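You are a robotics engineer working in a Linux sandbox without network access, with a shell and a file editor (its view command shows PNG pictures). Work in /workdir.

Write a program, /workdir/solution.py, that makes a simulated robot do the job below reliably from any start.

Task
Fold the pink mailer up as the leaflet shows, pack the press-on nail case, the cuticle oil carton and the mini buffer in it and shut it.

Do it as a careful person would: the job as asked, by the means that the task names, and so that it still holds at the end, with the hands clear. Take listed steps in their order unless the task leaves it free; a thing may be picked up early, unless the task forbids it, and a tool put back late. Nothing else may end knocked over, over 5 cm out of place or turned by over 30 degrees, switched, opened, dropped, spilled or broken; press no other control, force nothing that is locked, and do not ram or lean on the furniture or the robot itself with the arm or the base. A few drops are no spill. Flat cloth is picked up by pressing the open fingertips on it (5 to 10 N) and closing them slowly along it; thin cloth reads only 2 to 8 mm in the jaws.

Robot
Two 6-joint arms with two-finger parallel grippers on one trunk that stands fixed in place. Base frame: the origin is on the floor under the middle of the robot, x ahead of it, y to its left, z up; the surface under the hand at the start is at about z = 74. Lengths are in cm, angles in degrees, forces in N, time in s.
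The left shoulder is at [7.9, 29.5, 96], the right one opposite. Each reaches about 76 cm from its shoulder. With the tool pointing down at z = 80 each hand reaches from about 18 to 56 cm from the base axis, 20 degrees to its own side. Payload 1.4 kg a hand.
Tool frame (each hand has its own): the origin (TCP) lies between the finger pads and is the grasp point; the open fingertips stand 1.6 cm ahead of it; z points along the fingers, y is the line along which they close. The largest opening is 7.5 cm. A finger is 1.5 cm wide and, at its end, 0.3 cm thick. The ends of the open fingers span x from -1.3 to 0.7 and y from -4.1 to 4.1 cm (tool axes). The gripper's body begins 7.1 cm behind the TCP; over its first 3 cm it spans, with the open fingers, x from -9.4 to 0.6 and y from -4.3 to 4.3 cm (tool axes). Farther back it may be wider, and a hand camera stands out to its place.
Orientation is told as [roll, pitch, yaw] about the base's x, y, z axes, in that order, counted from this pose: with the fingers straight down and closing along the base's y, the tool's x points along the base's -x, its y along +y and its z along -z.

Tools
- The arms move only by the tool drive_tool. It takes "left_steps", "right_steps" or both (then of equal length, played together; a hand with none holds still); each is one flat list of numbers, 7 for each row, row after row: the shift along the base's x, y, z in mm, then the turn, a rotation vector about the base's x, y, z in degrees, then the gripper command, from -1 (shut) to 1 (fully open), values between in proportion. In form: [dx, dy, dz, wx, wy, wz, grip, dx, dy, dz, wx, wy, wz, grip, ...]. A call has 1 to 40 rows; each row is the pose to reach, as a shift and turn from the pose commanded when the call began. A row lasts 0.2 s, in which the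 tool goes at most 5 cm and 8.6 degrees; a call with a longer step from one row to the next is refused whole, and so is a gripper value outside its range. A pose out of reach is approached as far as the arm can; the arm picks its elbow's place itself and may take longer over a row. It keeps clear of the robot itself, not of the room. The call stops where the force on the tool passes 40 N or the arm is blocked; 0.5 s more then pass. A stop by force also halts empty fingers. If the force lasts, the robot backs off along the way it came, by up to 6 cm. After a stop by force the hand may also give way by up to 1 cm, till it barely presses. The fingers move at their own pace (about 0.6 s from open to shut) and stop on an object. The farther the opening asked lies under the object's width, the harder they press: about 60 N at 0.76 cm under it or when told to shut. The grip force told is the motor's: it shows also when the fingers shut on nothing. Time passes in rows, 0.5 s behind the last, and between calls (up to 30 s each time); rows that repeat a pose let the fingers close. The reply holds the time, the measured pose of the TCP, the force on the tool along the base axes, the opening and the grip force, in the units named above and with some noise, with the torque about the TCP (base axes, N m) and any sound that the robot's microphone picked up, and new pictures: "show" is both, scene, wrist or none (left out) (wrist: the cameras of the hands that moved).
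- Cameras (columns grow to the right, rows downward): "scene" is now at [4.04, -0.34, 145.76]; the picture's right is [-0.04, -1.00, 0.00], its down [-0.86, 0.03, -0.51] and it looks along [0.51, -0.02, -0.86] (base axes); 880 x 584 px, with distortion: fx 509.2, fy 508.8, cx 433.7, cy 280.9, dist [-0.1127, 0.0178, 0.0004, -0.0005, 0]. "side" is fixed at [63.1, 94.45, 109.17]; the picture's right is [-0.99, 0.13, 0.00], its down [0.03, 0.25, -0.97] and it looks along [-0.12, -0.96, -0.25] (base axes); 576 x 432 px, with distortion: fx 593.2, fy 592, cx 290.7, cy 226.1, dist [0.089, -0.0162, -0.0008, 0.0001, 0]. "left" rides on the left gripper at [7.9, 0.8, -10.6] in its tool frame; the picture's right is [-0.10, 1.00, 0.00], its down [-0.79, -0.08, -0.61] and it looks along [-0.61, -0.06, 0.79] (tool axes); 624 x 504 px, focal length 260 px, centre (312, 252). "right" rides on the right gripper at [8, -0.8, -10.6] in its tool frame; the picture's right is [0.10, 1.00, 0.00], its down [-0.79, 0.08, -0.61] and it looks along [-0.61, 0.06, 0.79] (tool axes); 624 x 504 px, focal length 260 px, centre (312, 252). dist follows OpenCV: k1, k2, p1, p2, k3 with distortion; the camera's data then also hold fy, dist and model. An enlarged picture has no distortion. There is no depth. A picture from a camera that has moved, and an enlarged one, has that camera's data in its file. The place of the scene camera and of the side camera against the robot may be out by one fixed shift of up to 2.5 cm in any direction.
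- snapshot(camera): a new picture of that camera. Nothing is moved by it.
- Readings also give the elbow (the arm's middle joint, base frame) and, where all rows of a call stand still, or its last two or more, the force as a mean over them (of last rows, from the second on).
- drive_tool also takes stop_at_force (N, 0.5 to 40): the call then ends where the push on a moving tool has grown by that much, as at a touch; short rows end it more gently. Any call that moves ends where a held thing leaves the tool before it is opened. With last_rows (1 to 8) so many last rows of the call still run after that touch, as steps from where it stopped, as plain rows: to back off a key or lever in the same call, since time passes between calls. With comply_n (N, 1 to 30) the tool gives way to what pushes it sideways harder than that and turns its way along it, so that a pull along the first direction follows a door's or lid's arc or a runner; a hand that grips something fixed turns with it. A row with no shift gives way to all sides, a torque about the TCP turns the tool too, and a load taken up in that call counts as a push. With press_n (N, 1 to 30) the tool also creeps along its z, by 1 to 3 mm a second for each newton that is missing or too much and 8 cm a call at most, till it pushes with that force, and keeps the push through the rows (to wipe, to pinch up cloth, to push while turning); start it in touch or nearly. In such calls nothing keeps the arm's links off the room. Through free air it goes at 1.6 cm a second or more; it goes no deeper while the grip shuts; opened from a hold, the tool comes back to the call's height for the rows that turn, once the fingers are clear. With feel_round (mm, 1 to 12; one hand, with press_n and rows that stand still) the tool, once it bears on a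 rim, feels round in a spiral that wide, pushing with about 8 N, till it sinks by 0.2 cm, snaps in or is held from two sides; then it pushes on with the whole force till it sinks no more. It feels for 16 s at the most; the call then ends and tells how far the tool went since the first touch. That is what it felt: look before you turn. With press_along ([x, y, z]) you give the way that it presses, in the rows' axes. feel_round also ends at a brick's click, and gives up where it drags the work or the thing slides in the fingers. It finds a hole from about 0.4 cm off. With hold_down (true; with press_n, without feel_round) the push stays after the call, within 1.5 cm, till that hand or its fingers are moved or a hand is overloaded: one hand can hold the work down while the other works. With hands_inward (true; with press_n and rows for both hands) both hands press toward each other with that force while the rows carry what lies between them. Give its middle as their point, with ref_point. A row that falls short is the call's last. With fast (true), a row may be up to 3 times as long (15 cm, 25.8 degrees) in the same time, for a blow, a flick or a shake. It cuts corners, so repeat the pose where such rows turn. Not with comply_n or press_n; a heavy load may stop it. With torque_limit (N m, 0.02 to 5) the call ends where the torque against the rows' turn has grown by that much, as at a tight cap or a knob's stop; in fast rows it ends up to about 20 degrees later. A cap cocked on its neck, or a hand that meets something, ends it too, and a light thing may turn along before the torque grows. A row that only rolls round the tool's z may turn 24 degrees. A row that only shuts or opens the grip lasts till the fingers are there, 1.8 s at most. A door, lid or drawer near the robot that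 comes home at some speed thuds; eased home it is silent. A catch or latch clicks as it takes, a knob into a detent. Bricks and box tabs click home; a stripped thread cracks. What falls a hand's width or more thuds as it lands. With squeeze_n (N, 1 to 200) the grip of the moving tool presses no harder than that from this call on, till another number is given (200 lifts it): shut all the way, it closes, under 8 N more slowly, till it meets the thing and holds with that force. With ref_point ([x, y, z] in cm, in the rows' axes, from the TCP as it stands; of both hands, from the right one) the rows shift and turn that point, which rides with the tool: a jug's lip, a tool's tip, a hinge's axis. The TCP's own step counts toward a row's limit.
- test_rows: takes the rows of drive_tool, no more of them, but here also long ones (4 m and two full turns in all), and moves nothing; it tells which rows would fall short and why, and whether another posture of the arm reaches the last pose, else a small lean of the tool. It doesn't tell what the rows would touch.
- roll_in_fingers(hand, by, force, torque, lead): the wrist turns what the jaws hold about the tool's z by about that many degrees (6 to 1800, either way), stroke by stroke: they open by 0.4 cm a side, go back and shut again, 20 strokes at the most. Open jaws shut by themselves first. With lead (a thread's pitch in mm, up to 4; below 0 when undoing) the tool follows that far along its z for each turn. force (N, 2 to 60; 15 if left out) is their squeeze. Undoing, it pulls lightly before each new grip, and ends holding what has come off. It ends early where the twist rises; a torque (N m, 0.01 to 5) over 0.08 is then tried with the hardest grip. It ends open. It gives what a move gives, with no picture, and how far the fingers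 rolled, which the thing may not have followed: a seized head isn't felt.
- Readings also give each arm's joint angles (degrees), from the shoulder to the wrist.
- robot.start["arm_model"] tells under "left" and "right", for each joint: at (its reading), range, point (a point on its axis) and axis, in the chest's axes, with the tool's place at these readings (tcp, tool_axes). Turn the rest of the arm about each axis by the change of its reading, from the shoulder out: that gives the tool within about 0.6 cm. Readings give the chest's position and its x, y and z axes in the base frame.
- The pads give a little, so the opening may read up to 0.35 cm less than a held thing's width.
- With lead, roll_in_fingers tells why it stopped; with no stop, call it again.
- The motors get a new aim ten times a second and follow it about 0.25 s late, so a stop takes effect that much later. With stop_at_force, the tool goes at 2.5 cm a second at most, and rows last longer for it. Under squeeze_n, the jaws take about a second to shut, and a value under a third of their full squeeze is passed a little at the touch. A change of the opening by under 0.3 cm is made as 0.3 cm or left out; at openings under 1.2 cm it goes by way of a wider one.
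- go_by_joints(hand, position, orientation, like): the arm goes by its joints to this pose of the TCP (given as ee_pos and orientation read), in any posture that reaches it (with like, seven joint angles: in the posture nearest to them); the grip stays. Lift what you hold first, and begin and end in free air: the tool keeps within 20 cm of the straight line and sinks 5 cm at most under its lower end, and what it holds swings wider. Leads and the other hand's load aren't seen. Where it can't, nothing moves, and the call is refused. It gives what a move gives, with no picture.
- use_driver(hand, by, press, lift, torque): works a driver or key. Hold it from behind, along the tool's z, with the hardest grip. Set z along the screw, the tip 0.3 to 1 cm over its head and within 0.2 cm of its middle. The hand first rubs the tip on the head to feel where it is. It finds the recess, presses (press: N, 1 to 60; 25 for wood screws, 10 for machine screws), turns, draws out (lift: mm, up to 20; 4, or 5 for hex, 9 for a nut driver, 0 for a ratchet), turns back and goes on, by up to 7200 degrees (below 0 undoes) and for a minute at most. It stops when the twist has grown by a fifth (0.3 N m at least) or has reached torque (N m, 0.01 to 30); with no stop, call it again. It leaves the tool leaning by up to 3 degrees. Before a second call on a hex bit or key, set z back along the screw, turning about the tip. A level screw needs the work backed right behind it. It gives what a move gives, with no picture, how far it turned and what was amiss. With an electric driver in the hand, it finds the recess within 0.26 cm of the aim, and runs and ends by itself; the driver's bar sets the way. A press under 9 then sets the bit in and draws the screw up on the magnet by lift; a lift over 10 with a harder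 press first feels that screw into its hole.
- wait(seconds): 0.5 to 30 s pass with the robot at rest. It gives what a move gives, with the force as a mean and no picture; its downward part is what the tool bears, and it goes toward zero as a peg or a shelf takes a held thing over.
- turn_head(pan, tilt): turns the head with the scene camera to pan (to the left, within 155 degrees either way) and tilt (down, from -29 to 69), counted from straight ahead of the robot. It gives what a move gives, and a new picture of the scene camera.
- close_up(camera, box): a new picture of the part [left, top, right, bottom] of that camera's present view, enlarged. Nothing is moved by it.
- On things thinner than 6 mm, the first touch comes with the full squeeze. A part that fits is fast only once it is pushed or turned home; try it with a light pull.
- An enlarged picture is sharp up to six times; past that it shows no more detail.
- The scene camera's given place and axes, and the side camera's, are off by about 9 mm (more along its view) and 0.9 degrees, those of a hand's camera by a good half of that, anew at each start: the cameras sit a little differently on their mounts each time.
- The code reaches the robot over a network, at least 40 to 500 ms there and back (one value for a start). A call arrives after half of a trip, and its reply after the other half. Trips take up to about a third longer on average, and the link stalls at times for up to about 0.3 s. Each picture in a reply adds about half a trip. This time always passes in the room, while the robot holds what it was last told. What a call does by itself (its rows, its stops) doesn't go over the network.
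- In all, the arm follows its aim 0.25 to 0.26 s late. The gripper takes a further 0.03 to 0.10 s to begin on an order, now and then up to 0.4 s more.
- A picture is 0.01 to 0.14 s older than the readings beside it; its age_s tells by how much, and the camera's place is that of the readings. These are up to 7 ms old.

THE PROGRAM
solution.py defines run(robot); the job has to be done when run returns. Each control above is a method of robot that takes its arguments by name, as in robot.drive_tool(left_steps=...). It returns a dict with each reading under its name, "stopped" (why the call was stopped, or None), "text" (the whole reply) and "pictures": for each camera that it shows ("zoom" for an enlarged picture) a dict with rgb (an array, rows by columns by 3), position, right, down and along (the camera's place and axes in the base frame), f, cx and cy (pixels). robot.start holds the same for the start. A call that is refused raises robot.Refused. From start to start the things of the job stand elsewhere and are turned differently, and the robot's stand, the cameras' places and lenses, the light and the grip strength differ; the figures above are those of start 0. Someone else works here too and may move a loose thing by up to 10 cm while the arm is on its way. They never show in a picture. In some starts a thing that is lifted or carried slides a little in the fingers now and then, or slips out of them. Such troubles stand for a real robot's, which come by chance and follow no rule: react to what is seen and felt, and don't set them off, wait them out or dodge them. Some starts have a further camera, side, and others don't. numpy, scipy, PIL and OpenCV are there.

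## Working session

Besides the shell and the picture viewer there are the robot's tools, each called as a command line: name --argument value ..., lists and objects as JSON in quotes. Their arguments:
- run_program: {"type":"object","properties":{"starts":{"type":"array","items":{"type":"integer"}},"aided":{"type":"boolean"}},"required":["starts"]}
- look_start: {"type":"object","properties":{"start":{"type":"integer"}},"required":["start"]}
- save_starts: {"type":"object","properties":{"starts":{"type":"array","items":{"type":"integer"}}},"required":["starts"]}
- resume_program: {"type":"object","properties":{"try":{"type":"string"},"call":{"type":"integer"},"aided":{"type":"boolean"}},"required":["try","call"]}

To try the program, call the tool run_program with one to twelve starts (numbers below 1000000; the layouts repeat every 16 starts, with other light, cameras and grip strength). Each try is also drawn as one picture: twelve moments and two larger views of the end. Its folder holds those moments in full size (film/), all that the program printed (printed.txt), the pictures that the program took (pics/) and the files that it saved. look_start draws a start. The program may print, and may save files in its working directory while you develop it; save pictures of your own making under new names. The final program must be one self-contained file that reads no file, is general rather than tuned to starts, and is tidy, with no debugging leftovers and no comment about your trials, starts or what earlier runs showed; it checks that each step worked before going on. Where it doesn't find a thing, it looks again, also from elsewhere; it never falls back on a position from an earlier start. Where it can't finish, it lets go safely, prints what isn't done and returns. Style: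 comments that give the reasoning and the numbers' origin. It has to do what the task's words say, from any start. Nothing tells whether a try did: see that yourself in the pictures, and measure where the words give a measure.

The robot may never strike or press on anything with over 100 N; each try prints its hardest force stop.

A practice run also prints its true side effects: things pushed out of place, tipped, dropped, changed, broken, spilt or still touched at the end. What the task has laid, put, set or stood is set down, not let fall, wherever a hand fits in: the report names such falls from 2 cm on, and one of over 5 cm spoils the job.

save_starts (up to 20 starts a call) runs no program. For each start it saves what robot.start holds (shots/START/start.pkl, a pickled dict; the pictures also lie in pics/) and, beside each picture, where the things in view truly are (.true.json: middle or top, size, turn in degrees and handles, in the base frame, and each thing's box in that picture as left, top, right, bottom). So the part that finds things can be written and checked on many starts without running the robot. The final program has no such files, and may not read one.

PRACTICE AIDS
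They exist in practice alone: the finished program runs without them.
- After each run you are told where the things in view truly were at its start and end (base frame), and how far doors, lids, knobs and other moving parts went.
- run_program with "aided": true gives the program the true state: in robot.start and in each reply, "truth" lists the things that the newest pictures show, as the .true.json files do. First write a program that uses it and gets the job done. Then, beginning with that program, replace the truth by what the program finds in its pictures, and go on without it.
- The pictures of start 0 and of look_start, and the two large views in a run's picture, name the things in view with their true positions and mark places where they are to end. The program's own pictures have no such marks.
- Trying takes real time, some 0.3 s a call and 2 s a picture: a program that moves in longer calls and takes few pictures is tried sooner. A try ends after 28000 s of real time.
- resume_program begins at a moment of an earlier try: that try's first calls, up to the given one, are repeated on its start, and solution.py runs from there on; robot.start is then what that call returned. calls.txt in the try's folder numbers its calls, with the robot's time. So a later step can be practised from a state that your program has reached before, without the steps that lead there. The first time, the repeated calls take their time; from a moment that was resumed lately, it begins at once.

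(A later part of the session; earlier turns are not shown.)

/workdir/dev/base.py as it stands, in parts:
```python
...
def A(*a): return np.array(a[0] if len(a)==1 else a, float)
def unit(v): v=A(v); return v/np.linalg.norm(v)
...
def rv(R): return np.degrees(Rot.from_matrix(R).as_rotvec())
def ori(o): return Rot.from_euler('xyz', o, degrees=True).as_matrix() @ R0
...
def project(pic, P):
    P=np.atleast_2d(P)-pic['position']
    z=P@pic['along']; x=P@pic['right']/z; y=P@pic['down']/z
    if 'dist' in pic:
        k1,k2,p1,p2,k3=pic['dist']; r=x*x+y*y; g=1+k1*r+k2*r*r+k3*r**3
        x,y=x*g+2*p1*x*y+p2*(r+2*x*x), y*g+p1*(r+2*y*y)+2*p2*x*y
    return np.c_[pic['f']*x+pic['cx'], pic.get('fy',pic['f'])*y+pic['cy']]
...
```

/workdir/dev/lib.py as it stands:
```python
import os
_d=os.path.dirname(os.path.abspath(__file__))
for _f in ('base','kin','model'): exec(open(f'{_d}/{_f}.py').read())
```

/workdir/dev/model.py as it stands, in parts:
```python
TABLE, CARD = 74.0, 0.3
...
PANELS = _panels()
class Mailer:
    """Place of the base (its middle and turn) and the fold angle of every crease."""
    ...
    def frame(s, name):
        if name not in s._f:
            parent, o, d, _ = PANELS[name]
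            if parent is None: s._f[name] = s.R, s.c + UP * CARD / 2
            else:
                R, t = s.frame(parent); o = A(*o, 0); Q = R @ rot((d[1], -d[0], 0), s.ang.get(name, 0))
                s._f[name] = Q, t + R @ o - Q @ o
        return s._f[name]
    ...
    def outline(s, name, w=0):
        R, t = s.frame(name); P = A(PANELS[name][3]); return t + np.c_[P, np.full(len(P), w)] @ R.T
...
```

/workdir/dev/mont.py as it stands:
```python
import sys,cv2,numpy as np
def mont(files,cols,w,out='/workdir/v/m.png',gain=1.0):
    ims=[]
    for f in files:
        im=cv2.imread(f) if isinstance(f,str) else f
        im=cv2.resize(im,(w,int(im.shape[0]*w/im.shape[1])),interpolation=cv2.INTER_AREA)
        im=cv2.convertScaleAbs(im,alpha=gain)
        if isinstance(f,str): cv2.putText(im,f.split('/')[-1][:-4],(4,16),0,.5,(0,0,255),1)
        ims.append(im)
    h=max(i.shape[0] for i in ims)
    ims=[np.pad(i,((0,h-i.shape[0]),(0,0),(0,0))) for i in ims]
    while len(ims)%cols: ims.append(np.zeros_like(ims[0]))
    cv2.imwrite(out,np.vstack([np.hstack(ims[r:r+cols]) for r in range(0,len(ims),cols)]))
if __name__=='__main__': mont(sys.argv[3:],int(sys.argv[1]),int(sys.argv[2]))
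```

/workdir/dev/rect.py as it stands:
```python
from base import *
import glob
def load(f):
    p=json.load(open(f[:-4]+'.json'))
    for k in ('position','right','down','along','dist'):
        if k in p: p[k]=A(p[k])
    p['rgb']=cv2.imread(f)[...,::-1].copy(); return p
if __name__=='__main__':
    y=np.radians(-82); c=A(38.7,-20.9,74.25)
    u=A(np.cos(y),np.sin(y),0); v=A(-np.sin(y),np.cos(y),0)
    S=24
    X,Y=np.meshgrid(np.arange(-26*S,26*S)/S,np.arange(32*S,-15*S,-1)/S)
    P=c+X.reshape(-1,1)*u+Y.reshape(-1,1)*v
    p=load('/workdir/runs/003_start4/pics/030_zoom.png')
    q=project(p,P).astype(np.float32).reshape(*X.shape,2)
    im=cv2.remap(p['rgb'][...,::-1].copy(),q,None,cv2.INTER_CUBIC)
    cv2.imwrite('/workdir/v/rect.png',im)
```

resume_program --try "030_start13" --call 22 --aided true

```text
start 13: the program ran to its end; ended at 137 s after 41 calls; force stops 0; side effects: none; picture: runs/032_start13/film.png
truly, at the start (base frame, cm): pink mailer middle [34.6, -12.1, 74.1], turned -148.0 degrees; press-on nail case middle [62.6, 8.4, 75.2], turned -180.0 degrees; pink mailer inside top [34.9, -12.4, 74.3], turned -148.0 degrees; cuticle oil carton middle [62.6, 15.6, 75.2], turned -180.0 degrees; mini buffer middle [62.6, 21.2, 75.2], turned -180.0 degrees; pink mailer front wall middle [29.8, -4.5, 74.1], turned to 0.0 degrees (shut 90.0, open 0.0); pink mailer right outer wall middle [23.6, -19.0, 74.1], turned to -0.0 degrees (shut 90.0, open 0.0); pink mailer back wall middle [39.5, -19.8, 74.1], turned to -0.0 degrees (shut 90.0, open 0.0); pink mailer right front ear middle [19.6, -11.0, 74.1], turned to -0.0 degrees (shut 90.0, open 0.0); pink mailer right wall top middle [20.7, -20.9, 74.1], turned to 0.0 degrees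 (shut 90.0, open 0.0); pink mailer left front ear middle [40.1, 1.9, 74.1], turned to -0.0 degrees (shut 90.0, open 0.0); pink mailer right back ear middle [29.2, -26.1, 74.1], turned to 0.0 degrees (shut 90.0, open 0.0); pink mailer right inner wall middle [17.8, -22.7, 74.1], turned to 0.0 degrees (shut 90.0, open 0.0); pink mailer left outer wall middle [45.6, -5.2, 74.1], turned to -0.0 degrees (shut 90.0, open 0.0); pink mailer left back ear middle [49.7, -13.2, 74.1], turned to 0.0 degrees (shut 90.0, open 0.0); pink mailer lid middle [44.2, -27.3, 74.1], turned to -0.0 degrees (shut 90.0, open 0.0)
truly, at the end (base frame, cm): pink mailer middle [37.8, -14.3, 74.2], turned -147.0 degrees; press-on nail case middle [64.3, 9.4, 75.2], turned -179.0 degrees; pink mailer inside top [38.0, -14.7, 74.3], turned -147.0 degrees; cuticle oil carton middle [64.3, 16.6, 75.2], turned -179.0 degrees; mini buffer middle [64.2, 22.2, 75.2], turned -179.0 degrees; pink mailer right lid wing middle [38.4, -35.4, 74.6], turned to 10.8 degrees (shut 90.0, open 0.0); pink mailer right inner wall middle [21.1, -25.2, 74.3], turned to 1.0 degrees (shut 90.0, open 0.0); pink mailer right back ear middle [32.5, -28.4, 74.2], turned to 1.2 degrees (shut 90.0, open 0.0); pink mailer right wall top middle [24.0, -23.3, 74.2], turned to 0.9 degrees (shut 90.0, open 0.0)
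truly, parts that move: pink mailer front wall turns from 90 (shut) to 0 (open) degrees: 0 at the start, 0 to 0.1 on the way, 0.1 at the end; pink mailer right outer wall turns from 90 (shut) to 0 (open) degrees: -0 at the start, -0 to 3.9 on the way, -0 at the end; pink mailer back wall turns from 90 (shut) to 0 (open) degrees: -0 at the start, -0 to -0 on the way, -0 at the end; pink mailer right front ear turns from 90 (shut) to 0 (open) degrees: -0 at the start, -0 to 1.4 on the way, 1.2 at the end; pink mailer right wall top turns from 90 (shut) to 0 (open) degrees: 0 at the start, 0 to 1.6 on the way, 0.9 at the end; pink mailer left front ear turns from 90 (shut) to 0 (open) degrees: -0 at the start, -0 to 1 on the way, 1 at the end; pink mailer right back ear turns from 90 (shut) to 0 (open) degrees: 0 at the start, 0 to 3.4 on the way, 1.2 at the end; pink mailer right inner wall turns from 90 (shut) to 0 (open) degrees: 0 at the start, 0 to 1.3 on the way, 1 at the end
23 start [ 34.6 -12.1] -148.0  
33 rolled [6.34, 5.66, 18, 4.82, 13, 4.13, 10] [ 34.4 -12.3] -148.0  wingR=48
44 rolled [1.9, 0.0, 24, 0.0, 23, 0.0, 15] [ 33.7 -11. ] -148.0  wingR=11
48 lifted [ 36.2 -14.7] -147.0  outerR=4
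   >> left hand out of reach, approached as far as the arm can: row 4 (row 4: the arm can't take that pose from this posture; short by 1.1 cm and 1.0 degrees)
   >> left hand out of reach, approached as far as the arm can: row 1 (row 1: the arm can't take that pose from this posture; short by 0.8 cm and 0.0 degrees)
   >> left hand out of reach, approached as far as the arm can: row 1 (row 1: the arm can't take that pose from this posture; short by 0.9 cm and 0.0 degrees)
   >> left hand out of reach, approached as far as the arm can: row 1 (row 1: the arm can't take that pose from this posture; short by 0.7 cm and 0.0 degrees)
59 rolled [4.81, 0.0, 20, 0.0, 14, 0.0, 12] [ 38.8 -15.1] -151.0  outerR=0
travel clearance 0.3
63 lifted [ 37.8 -14.3] -147.0
```

```bash
cd /workdir; ls runs/032_start13/pics; python3 dev/mont.py 4 400 $(ls runs/032_start13/pics/*_right.png | tail -8) $(ls runs/032_start13/pics/*_left.png | tail -4)
```

```text
027_scene.json
027_scene.png
028_scene.json
028_scene.png
037_right.json
037_right.png
039_right.json
039_right.png
040_right.json
040_right.png
041_right.json
041_right.png
052_right.json
052_right.png
054_right.json
054_right.png
055_right.json
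055_right.png
056_right.json
056_right.png
062_scene.json
062_scene.png
072_left.json
072_left.png
074_left.json
074_left.png
075_left.json
075_left.png
076_left.json
076_left.png
082_scene.json
082_scene.png
```

View /workdir/v/m.png

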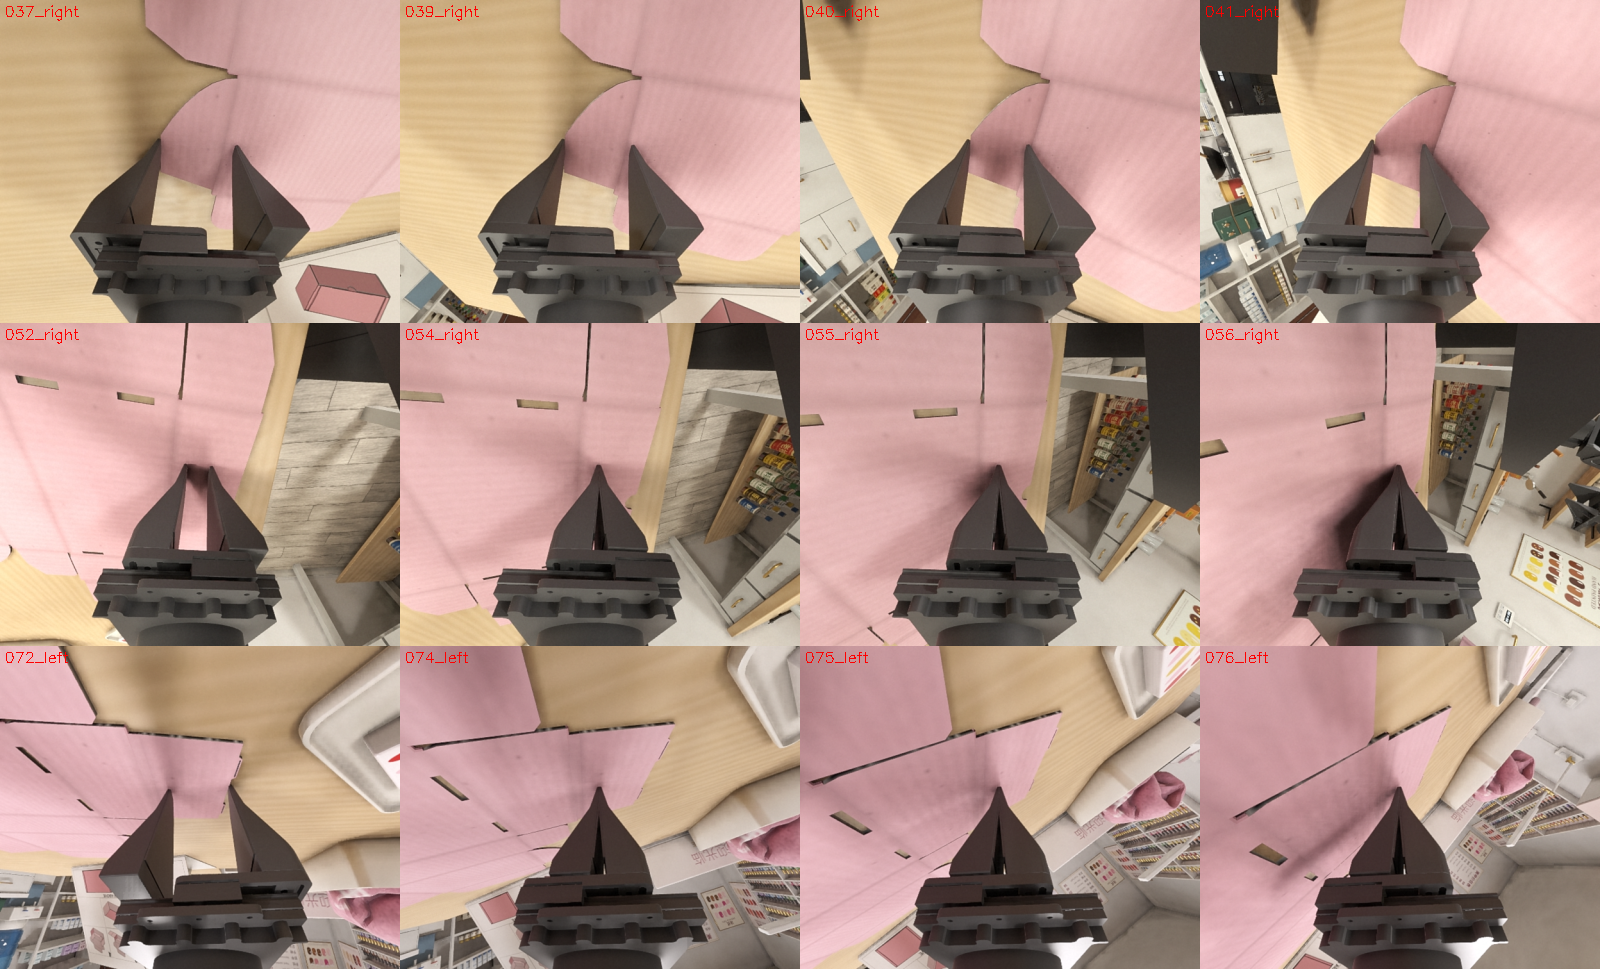

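```bash
cd /workdir/dev; cat ../runs/032_start13/pics/052_right.json; ls ../runs/032_start13/; cat ../runs/032_start13/calls.txt | sed -n 20,45p | cut -c1-200; cat > t.py <<'E'
from lib import *
from rect import load
def draw(p,M,S=2):
    im=cv2.resize(p['rgb'][...,::-1],None,fx=S,fy=S,interpolation=cv2.INTER_CUBIC)
    for n in PANELS:
        O=M.outline(n,0.15)
        for a,b in zip(O,np.roll(O,-1,0)):
            X=np.linspace(a,b,20); X=X[(X-p['position'])@p['along']>2]
            if len(X)>1: cv2.polylines(im,[np.int32((project(p,X)+.5)*S*16)],False,(0,160,0),1,cv2.LINE_AA,4)
    return im
ims=[]
for f,M in (('037_right',Mailer((34.5,-12.2),-148)),('052_right',Mailer((33.7,-11),-148))):
    p=load(f'../runs/032_start13/pics/{f}.png'); ims.append(draw(p,M))
cv2.imwrite('../v/m.png',cv2.resize(np.hstack(ims),None,fx=.75,fy=.75,interpolation=cv2.INTER_AREA))
E
python3 t.py
```

```text
{"position": [19.91, -11.76, 86.49], "right": [-0.6346, 0.7728, 0.0125], "down": [0.6256, 0.5041, 0.5954], "along": [0.4538, 0.3856, -0.8033], "f": 259.7, "cx": 312.0, "cy": 252.0, "age_s": 0.032}calls.txt
film
film.png
pics
printed.txt
solution.py
state.pkl
20 24.3 s drive_tool
21 25.4 s drive_tool
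22 25.5 s snapshot
23 25.7 s snapshot
24 32.6 s drive_tool
25 33.4 s drive_tool
26 34.2 s drive_tool
27 34.9 s drive_tool
28 37.9 s drive_tool
29 40.9 s drive_tool
30 47.3 s drive_tool
31 49.6 s drive_tool
32 51.2 s drive_tool
33 52.9 s drive_tool
34 54.7 s drive_tool
35 60.1 s drive_tool
36 60.9 s drive_tool
37 61.7 s drive_tool
38 62.5 s drive_tool
39 65.4 s drive_tool
40 68.4 s drive_tool
41 74.8 s drive_tool
42 76.4 s drive_tool
43 78.1 s drive_tool
44 79.7 s drive_tool
45 81.5 s drive_tool
```

View /workdir/v/m.png

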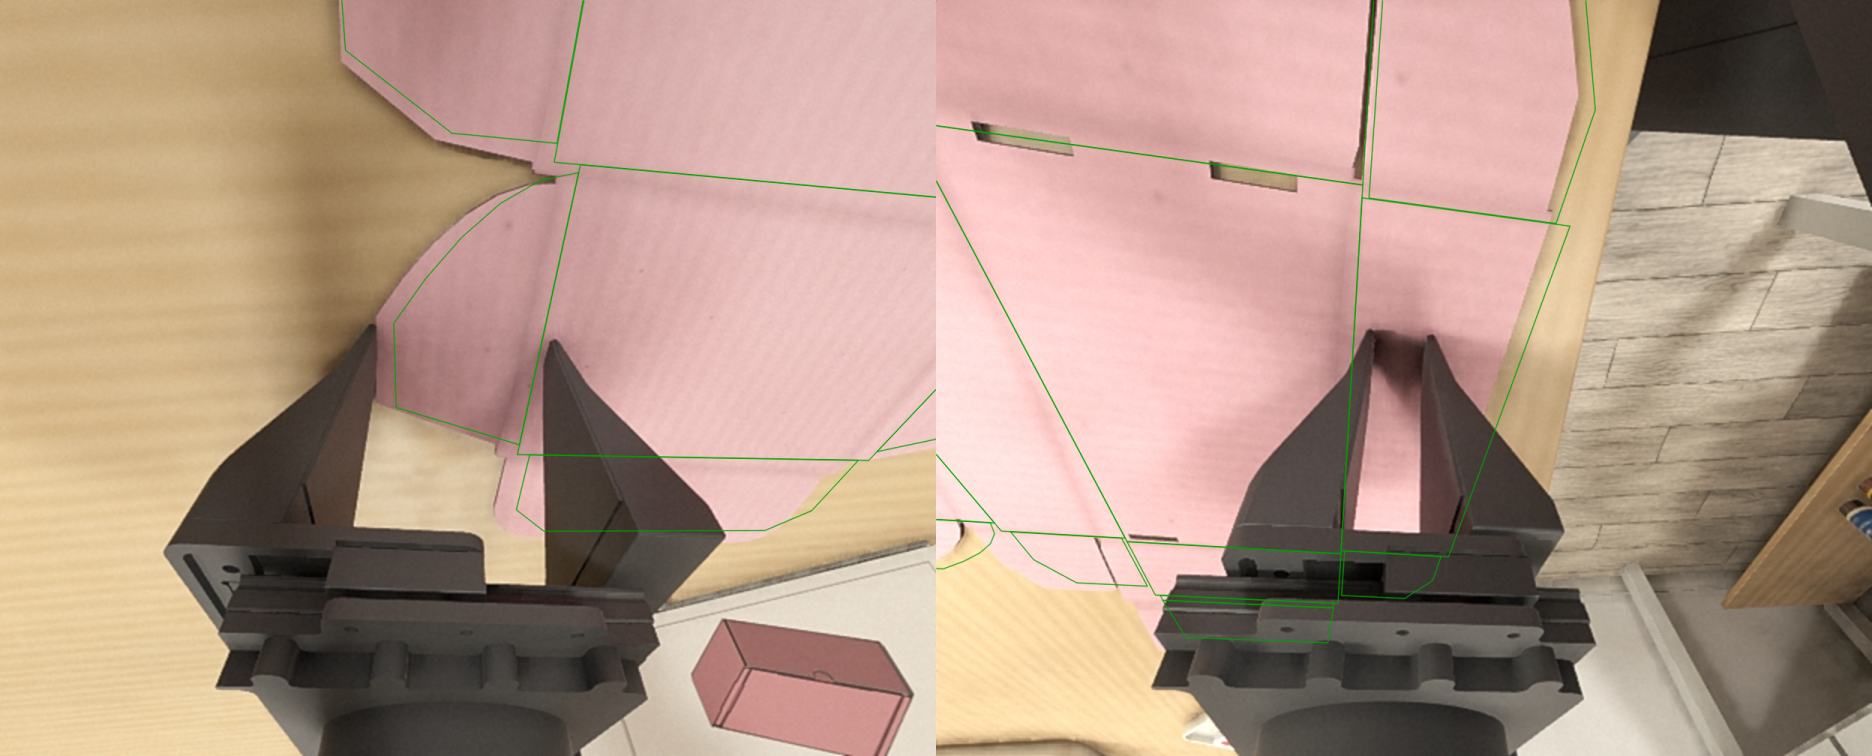

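```bash
cd /workdir/dev; cat > see.py <<'E'
NAMES = list(PANELS)
SLOTS = [[(s * u, t * v) for u, v in ((8.9, 2.0), (9.35, 2.0), (9.35, 4.4), (8.9, 4.4))] for s in (1, -1) for t in (1, -1)]
def _samples(pitch=0.7):
    """Points along the blank's cut edges and creases: panel, place, direction, and whether it is a crease."""
    rows = []
    def line(k, a, b, crease):
        a, b = A(a), A(b); n = max(1, round(np.linalg.norm(b - a) / pitch))
        rows.extend((k, *(a + (b - a) * (i + .5) / n), *unit(b - a), crease) for i in range(n))
    for k, (name, (parent, o, d, P)) in enumerate(PANELS.items()):
        for a, b in zip(P, P[1:] + P[:1]):
            mid = (A(a) + A(b)) / 2
            if any(q == name and abs((A(a) - o2) @ d2) + abs((A(b) - o2) @ d2) < .02 for q, o2, d2, _ in PANELS.values()): continue
            line(k, a, b, parent is not None and abs((mid - o) @ d) < .01)
    return A(rows)
SAMPLES = _samples()
def _below(name): return {name}.union(*[_below(n) for n, p in PANELS.items() if p[0] == name])
BELOW = {n: np.isin(SAMPLES[:, 0], [NAMES.index(m) for m in _below(n)]) for n in NAMES}
def _sides(P):
    P = A(P); E = np.roll(P, -1, 0) - P; N = np.c_[-E[:, 1], E[:, 0]] / np.linalg.norm(E, axis=1)[:, None]
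    N *= np.sign(((P.mean(0) - P) * N).sum(1))[:, None]; return N.T, (P * N).sum(1)
SIDES = {n: _sides(p[3]) for n, p in PANELS.items()}
def card_depth(M, eye, X, rim=0.0):
    """Where the rays from eye through X first meet card, as a share of the way to X (inf: nowhere)."""
    first = np.full(len(X), np.inf)
    for n in NAMES:
        R, t = M.frame(n); e = (eye - t) @ R; D = (X - eye) @ R
        k = (np.sign(e[2]) * CARD / 2 - e[2]) / (D[:, 2] + 1e-9); N, c = SIDES[n]
        hit = (k > 0) & ((e[:2] + k[:, None] * D[:, :2]) @ N - c > -rim).all(1)
        first = np.where(hit, np.minimum(first, k), first)
    return first
class View:
    """A picture made ready for fitting; turn and shift correct its camera's place."""
    def __init__(s, pic, pivot=None):
        s.cam = {k: v for k, v in pic.items() if k != 'rgb'}; s.rgb = pic['rgb']
        s.eye = A(pic['position']); s.axes = A([pic['right'], pic['down'], pic['along']]).T
        s.pivot = s.eye if pivot is None else A(pivot); s.turn = np.eye(3); s.shift = np.zeros(3)
        lg = np.log(cv2.GaussianBlur(s.rgb.astype(np.float32), (0, 0), 0.9) + 12)
        s.pink = lg[..., 0] + lg[..., 2] - 2 * lg[..., 1]; s.light = lg.mean(2); s.red = lg[..., 0]
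        dark = (s.red < np.percentile(s.red, 80) - 0.85).astype(np.uint8)
        s.dark = dark
        s.blind = cv2.dilate(cv2.morphologyEx(dark, cv2.MORPH_OPEN, np.ones((7, 7))), np.ones((9, 9))).astype(np.float32)
    def true(s, p): return s.pivot + s.turn @ (p - s.pivot) + s.shift
    def camera(s):
        Q = s.turn @ s.axes
        return {**s.cam, 'position': s.true(s.eye), 'right': Q[:, 0], 'down': Q[:, 1], 'along': Q[:, 2]}
    def edges(s, M):
        """The model's edges in sight: index, place, pixel, normal in the picture (off the card), on the outline or not."""
        cam = s.camera(); eye = cam['position']; X = np.zeros((len(SAMPLES), 3)); T = X.copy()
        for k, n in enumerate(NAMES):
            R, t = M.frame(n); i = SAMPLES[:, 0] == k
            X[i] = t + SAMPLES[i, 1:3] @ R[:, :2].T + R[:, 2] * np.sign((eye - t) @ R[:, 2]) * CARD / 2
            T[i] = SAMPLES[i, 3:5] @ R[:, :2].T
        D = X - eye; dist = np.linalg.norm(D, axis=1)
        i = np.flatnonzero(D @ cam['along'] > 0.45 * dist); px = project(cam, X[i]); H, W = s.pink.shape
        ok = (px > 4).all(1) & (px < (W - 5, H - 5)).all(1); i, px = i[ok], px[ok]
        side = np.cross(D[i], T[i]); side /= np.linalg.norm(side, axis=1)[:, None] + 1e-9
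        k = card_depth(M, eye, np.r_[X[i], X[i] + side * .45, X[i] - side * .45]).reshape(3, -1)
        ok = (k[0] > 1 - 0.35 / dist[i]) & (np.isfinite(k[1]) | np.isfinite(k[2]))
        side *= np.where(np.isfinite(k[2]), 1, -1)[:, None]; rim = np.isinf(k[1:]).any(0)
        t = project(cam, X[i] + T[i] * .1) - px; N = np.c_[-t[:, 1], t[:, 0]] / (np.linalg.norm(t, axis=1)[:, None] + 1e-9)
        N *= np.sign(((project(cam, X[i] + side * .1) - px) * N).sum(1))[:, None]
        return i[ok], X[i][ok], px[ok], N[ok], rim[ok]
    def evidence(s, X, px, N, rim, reach, step):
        """How much like the expected edge the picture looks (0 to 1) at each offset along the normals."""
        k = max(2, round(0.25 * s.cam['f'] / np.median(np.linalg.norm(X - s.eye, axis=1)) / step))
        off = np.arange(-reach - k, reach + k + 1) * step; T = N[:, ::-1] * (-1, 1)
        def grab(im, slide=(-1, 0, 1), edge=cv2.BORDER_REPLICATE):
            return sum(cv2.remap(im, (px[:, None] + N[:, None] * off[:, None] + T[:, None] * a * k * step * .7).astype(np.float32), None,
                                 cv2.INTER_LINEAR, borderMode=edge, borderValue=1) for a in slide) / len(slide)
        pink, light, blind = grab(s.pink), grab(s.light), grab(s.blind, (0,), cv2.BORDER_CONSTANT)[:, k:-k]
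        fall = pink[:, k - k // 2:-k - k // 2] - pink[:, k + k // 2:len(off) - k + k // 2]
        a, b, c = light[:, :-2 * k], light[:, k:-k], light[:, 2 * k:]
        line = np.maximum(np.abs(light[:, k - 1:-k - 1] - light[:, k + 1:len(off) - k + 1]) / .08, ((a + c) / 2 - b) / .04)
        line = line * (np.abs(pink[:, :-2 * k] - pink[:, 2 * k:]) < .25)
        L = np.where(rim[:, None], np.maximum(fall, 0) / .12, np.maximum(line, 0) * .5) ** 2
        L = L / (1 + L) * np.where(rim, 1, .6)[:, None]
        return L * (blind < .01) + 0.1 * (blind >= .01)
def fit(view, M, spread, rounds=(2.5, 1.0, 0.4), rng=np.random.default_rng(0)):
    """Fit camera, blank and creases to a picture. spread: how unsure each is ('turn' deg, 'shift' cm, 'place' cm, 'yaw' deg, crease deg)."""
    free = [n for n in NAMES if n in spread]
    sd = A([spread.get('turn', 1e-3)] * 3 + [spread.get('shift', 1e-3)] * 3 + [spread.get('place', 1e-3)] * 2 + [spread.get('yaw', 1e-3)] + [spread[n] for n in free])
    total = np.zeros(len(sd)); rad = np.pi / 180
    for reach in rounds:
        i, X, px, N, rim = view.edges(M)
        if len(i) < 12: return M, 0.0, sd
        cam = view.camera(); depth = np.median((X - cam['position']) @ cam['along']); step = max(0.6, 0.06 * cam['f'] / depth)
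        n = int(reach * cam['f'] / depth / step) + 2; L = view.evidence(X, px, N, rim, n, step)
        G = np.stack([((project(cam, X + e * .05) - px) * N).sum(1) / .05 for e in np.eye(3)], 1) / step
        J = [-np.cross(X - view.true(view.pivot), G) * rad, -G, G[:, :2], np.cross(X - M.c, G)[:, 2:] * rad]
        for name in free:
            (R, t), (_, o, d, _) = M.frame(name), PANELS[name]
            J.append((np.cross(X - t - R @ A(*o, 0), G) @ R @ A(d[1], -d[0], 0) * rad * BELOW[name][i])[:, None])
        J = np.hstack(J) * sd; z0 = total / sd; z = np.zeros(len(sd)); off = np.arange(-n, n + 1); rows = np.arange(len(i))
        if reach > 1.5:
            # Search widely first, narrowing round the best guesses.
            mean, cov = z.copy(), np.eye(len(sd))
            for blur in (6, 5, 4, 3, 2.5, 2):
                B = np.pad(cv2.GaussianBlur(cv2.dilate(L.astype(np.float32), np.ones((1, int(blur) * 2 - 1))), (31, 1), blur / 1.5), ((0, 0), (1, 1)), constant_values=.1)
                Z = rng.multivariate_normal(mean, cov, 1500)
                score = B[rows, np.clip(np.rint(Z @ J.T) + n + 1, 0, 2 * n + 2).astype(int)].sum(1) - 1.5 * ((Z + z0) ** 2).sum(1)
                top = Z[np.argsort(-score)[:60]]; mean, cov = top.mean(0), np.cov(top.T) * 1.3 + 1e-4 * np.eye(len(sd))
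            z = mean
        for width in np.geomspace(min(6, n / 2.5), 1.5, 8):
            K = np.exp(-.5 * ((off - (J @ z)[:, None]) / width) ** 2); W = K * L ** 2; w = W.sum(1)
            aim = (W * off).sum(1) / (w + 1e-9); w = w / (w + 0.05 * K.sum(1) + 1e-9) / (4 * max(width, 2) ** 2)
            Hs = J.T @ (J * w[:, None]) + np.eye(len(sd)); z = np.linalg.solve(Hs, J.T @ (w * aim) - z0)
        d = z * sd; total += d
        view.turn = Rot.from_rotvec(d[:3] * rad).as_matrix() @ view.turn; view.shift = view.shift + d[3:6]
        M = Mailer(M.c[:2] + d[6:8], M.yaw + d[8], **{**M.ang, **{m: M.ang.get(m, 0) + a for m, a in zip(free, d[9:])}})
    got = L[rows, np.clip(np.rint(J @ z) + n, 0, 2 * n).astype(int)]; seen = np.abs(got - .1) > 1e-6
    return M, float((got[rim & seen] > .4).mean()) if (rim & seen).any() else 0.0, np.sqrt(np.diag(np.linalg.inv(Hs))) * sd
E
sed -i "s/('base','kin','model')/('base','kin','model','see')/" lib.py
cat >> lib.py <<'E'
def load(f):
    p=json.load(open(f[:-4]+'.json'))
    for k in ('position','right','down','along','dist'):
        if k in p: p[k]=A(p[k])
    p['rgb']=cv2.imread(f)[...,::-1].copy(); return p
def draw(V,M,S=1.5,label=''):
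    im=cv2.resize(V.rgb[...,::-1],None,fx=S,fy=S,interpolation=cv2.INTER_CUBIC)
    i,X,px,N,rim=V.edges(M)
    for p,r in zip(px,rim): cv2.circle(im,tuple(np.int32(((p+.5)*S-.5)*16)),20,(0,140,0) if r else (200,0,0),-1,cv2.LINE_AA,4)
    cv2.putText(im,label,(4,18),0,.6,(0,0,255),2)
    return im
def sheet(ims,cols,w=None,out='/workdir/v/m.png'):
    from mont import mont; mont(ims,cols,w or ims[0].shape[1],out)
E
cat > t.py <<'E'
from lib import *
import time
print(len(SAMPLES))
ims=[]
for f,M in (('037_right',Mailer((34.5,-12.2),-148)),('052_right',Mailer((33.7,-11),-148)),('072_left',Mailer((38,-15),-149)),('041_right',Mailer((34.4,-12.3),-148,wingR=48))):
    p=load(f'../runs/032_start13/pics/{f}.png'); V=View(p,p['position']+p['along']*14); t=time.time()
    M,q,sd=fit(V,M,dict(turn=3,shift=.8)); print(f,rv(V.turn),V.shift,q,sd[:6],time.time()-t)
    ims.append(draw(V,M))
sheet(ims,2,800)
E
python3 t.py
```

```text
605
037_right [2.36 2.42 2.35] [0.55 0.64 0.57] 0.8833333333333333 [0.78 0.54 0.3  0.05 0.05 0.14] 0.033064842224121094
052_right [-0.49  2.59  2.07] [0.02 0.56 0.35] 0.3148148148148148 [0.45 0.3  0.18 0.13 0.08 0.08] 0.05996823310852051
072_left [-0.32  0.3   4.02] [ 1.41 -0.52  0.02] 0.5945945945945946 [0.14 0.35 0.35 0.05 0.06 0.06] 0.06421303749084473
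041_right [2.21 2.7  0.95] [0.66 0.19 0.65] 0.8604651162790697 [1.68 0.83 0.89 0.09 0.12 0.13] 0.02938556671142578
```

View /workdir/v/m.png

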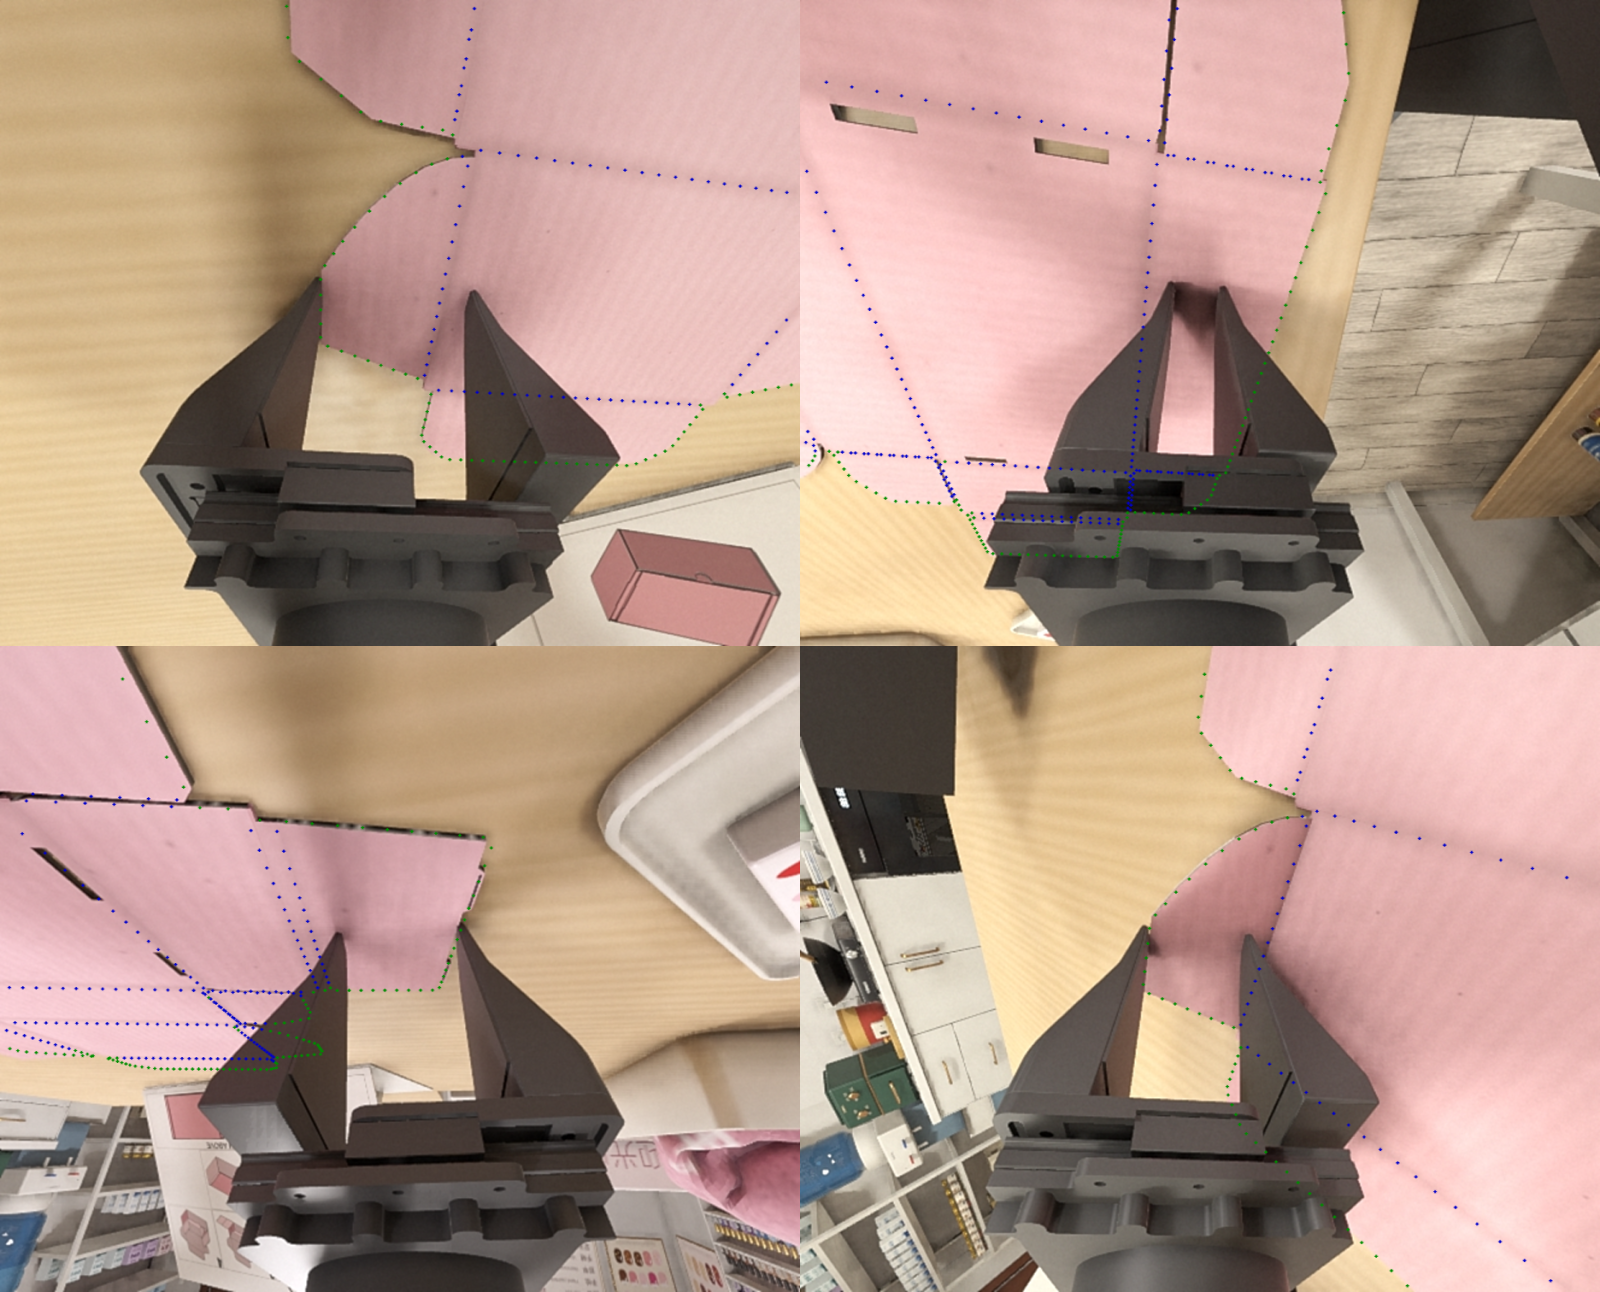

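```bash
cd /workdir/dev; cat > t.py <<'E'
from lib import *
ims=[]
for s in range(8):
  st=pickle.load(open(f'../shots/{s}/start.pkl','rb'))
  for h in ('left','right'):
    pic=st['pictures'][h]; p,R=A(st[h+'_ee_pos']),ori(st[h+'_orientation']); o=st[h+'_opening']
    if s<2: print(h,o,(pic['position']-p)@R, A(pic['along'])@R,A(pic['right'])@R,pic['f'],pic['rgb'].shape)
    S=3; im=cv2.resize(pic['rgb'][...,::-1],None,fx=S,fy=S,interpolation=cv2.INTER_CUBIC)
    for sg in (-1,1):
        for y in (0,.3):
            X=p+A([(0.6,sg*(o/2+y),1.6),(-0.6,sg*(o/2+y),1.6)])@R.T
            for q in project(pic,X): cv2.circle(im,tuple(np.int32((q+.5)*S)),2,(0,0,255),-1)
    ims.append(im[190*S:280*S,220*S:420*S])
sheet(ims,3)
E
python3 t.py
```

```text
left 7.5 [  7.93   0.87 -10.58] [-0.61 -0.06  0.79] [-0.1  1.   0. ] 259.7 (504, 624, 3)
right 7.5 [  8.14  -0.8  -10.66] [-0.61  0.06  0.79] [0.1 1.  0. ] 259.7 (504, 624, 3)
left 7.49 [  7.99   0.9  -10.63] [-0.61 -0.06  0.79] [-0.1  1.  -0. ] 259.7 (504, 624, 3)
right 7.49 [  8.11  -0.85 -10.66] [-0.61  0.06  0.79] [ 0.1  1.  -0. ] 259.7 (504, 624, 3)
```

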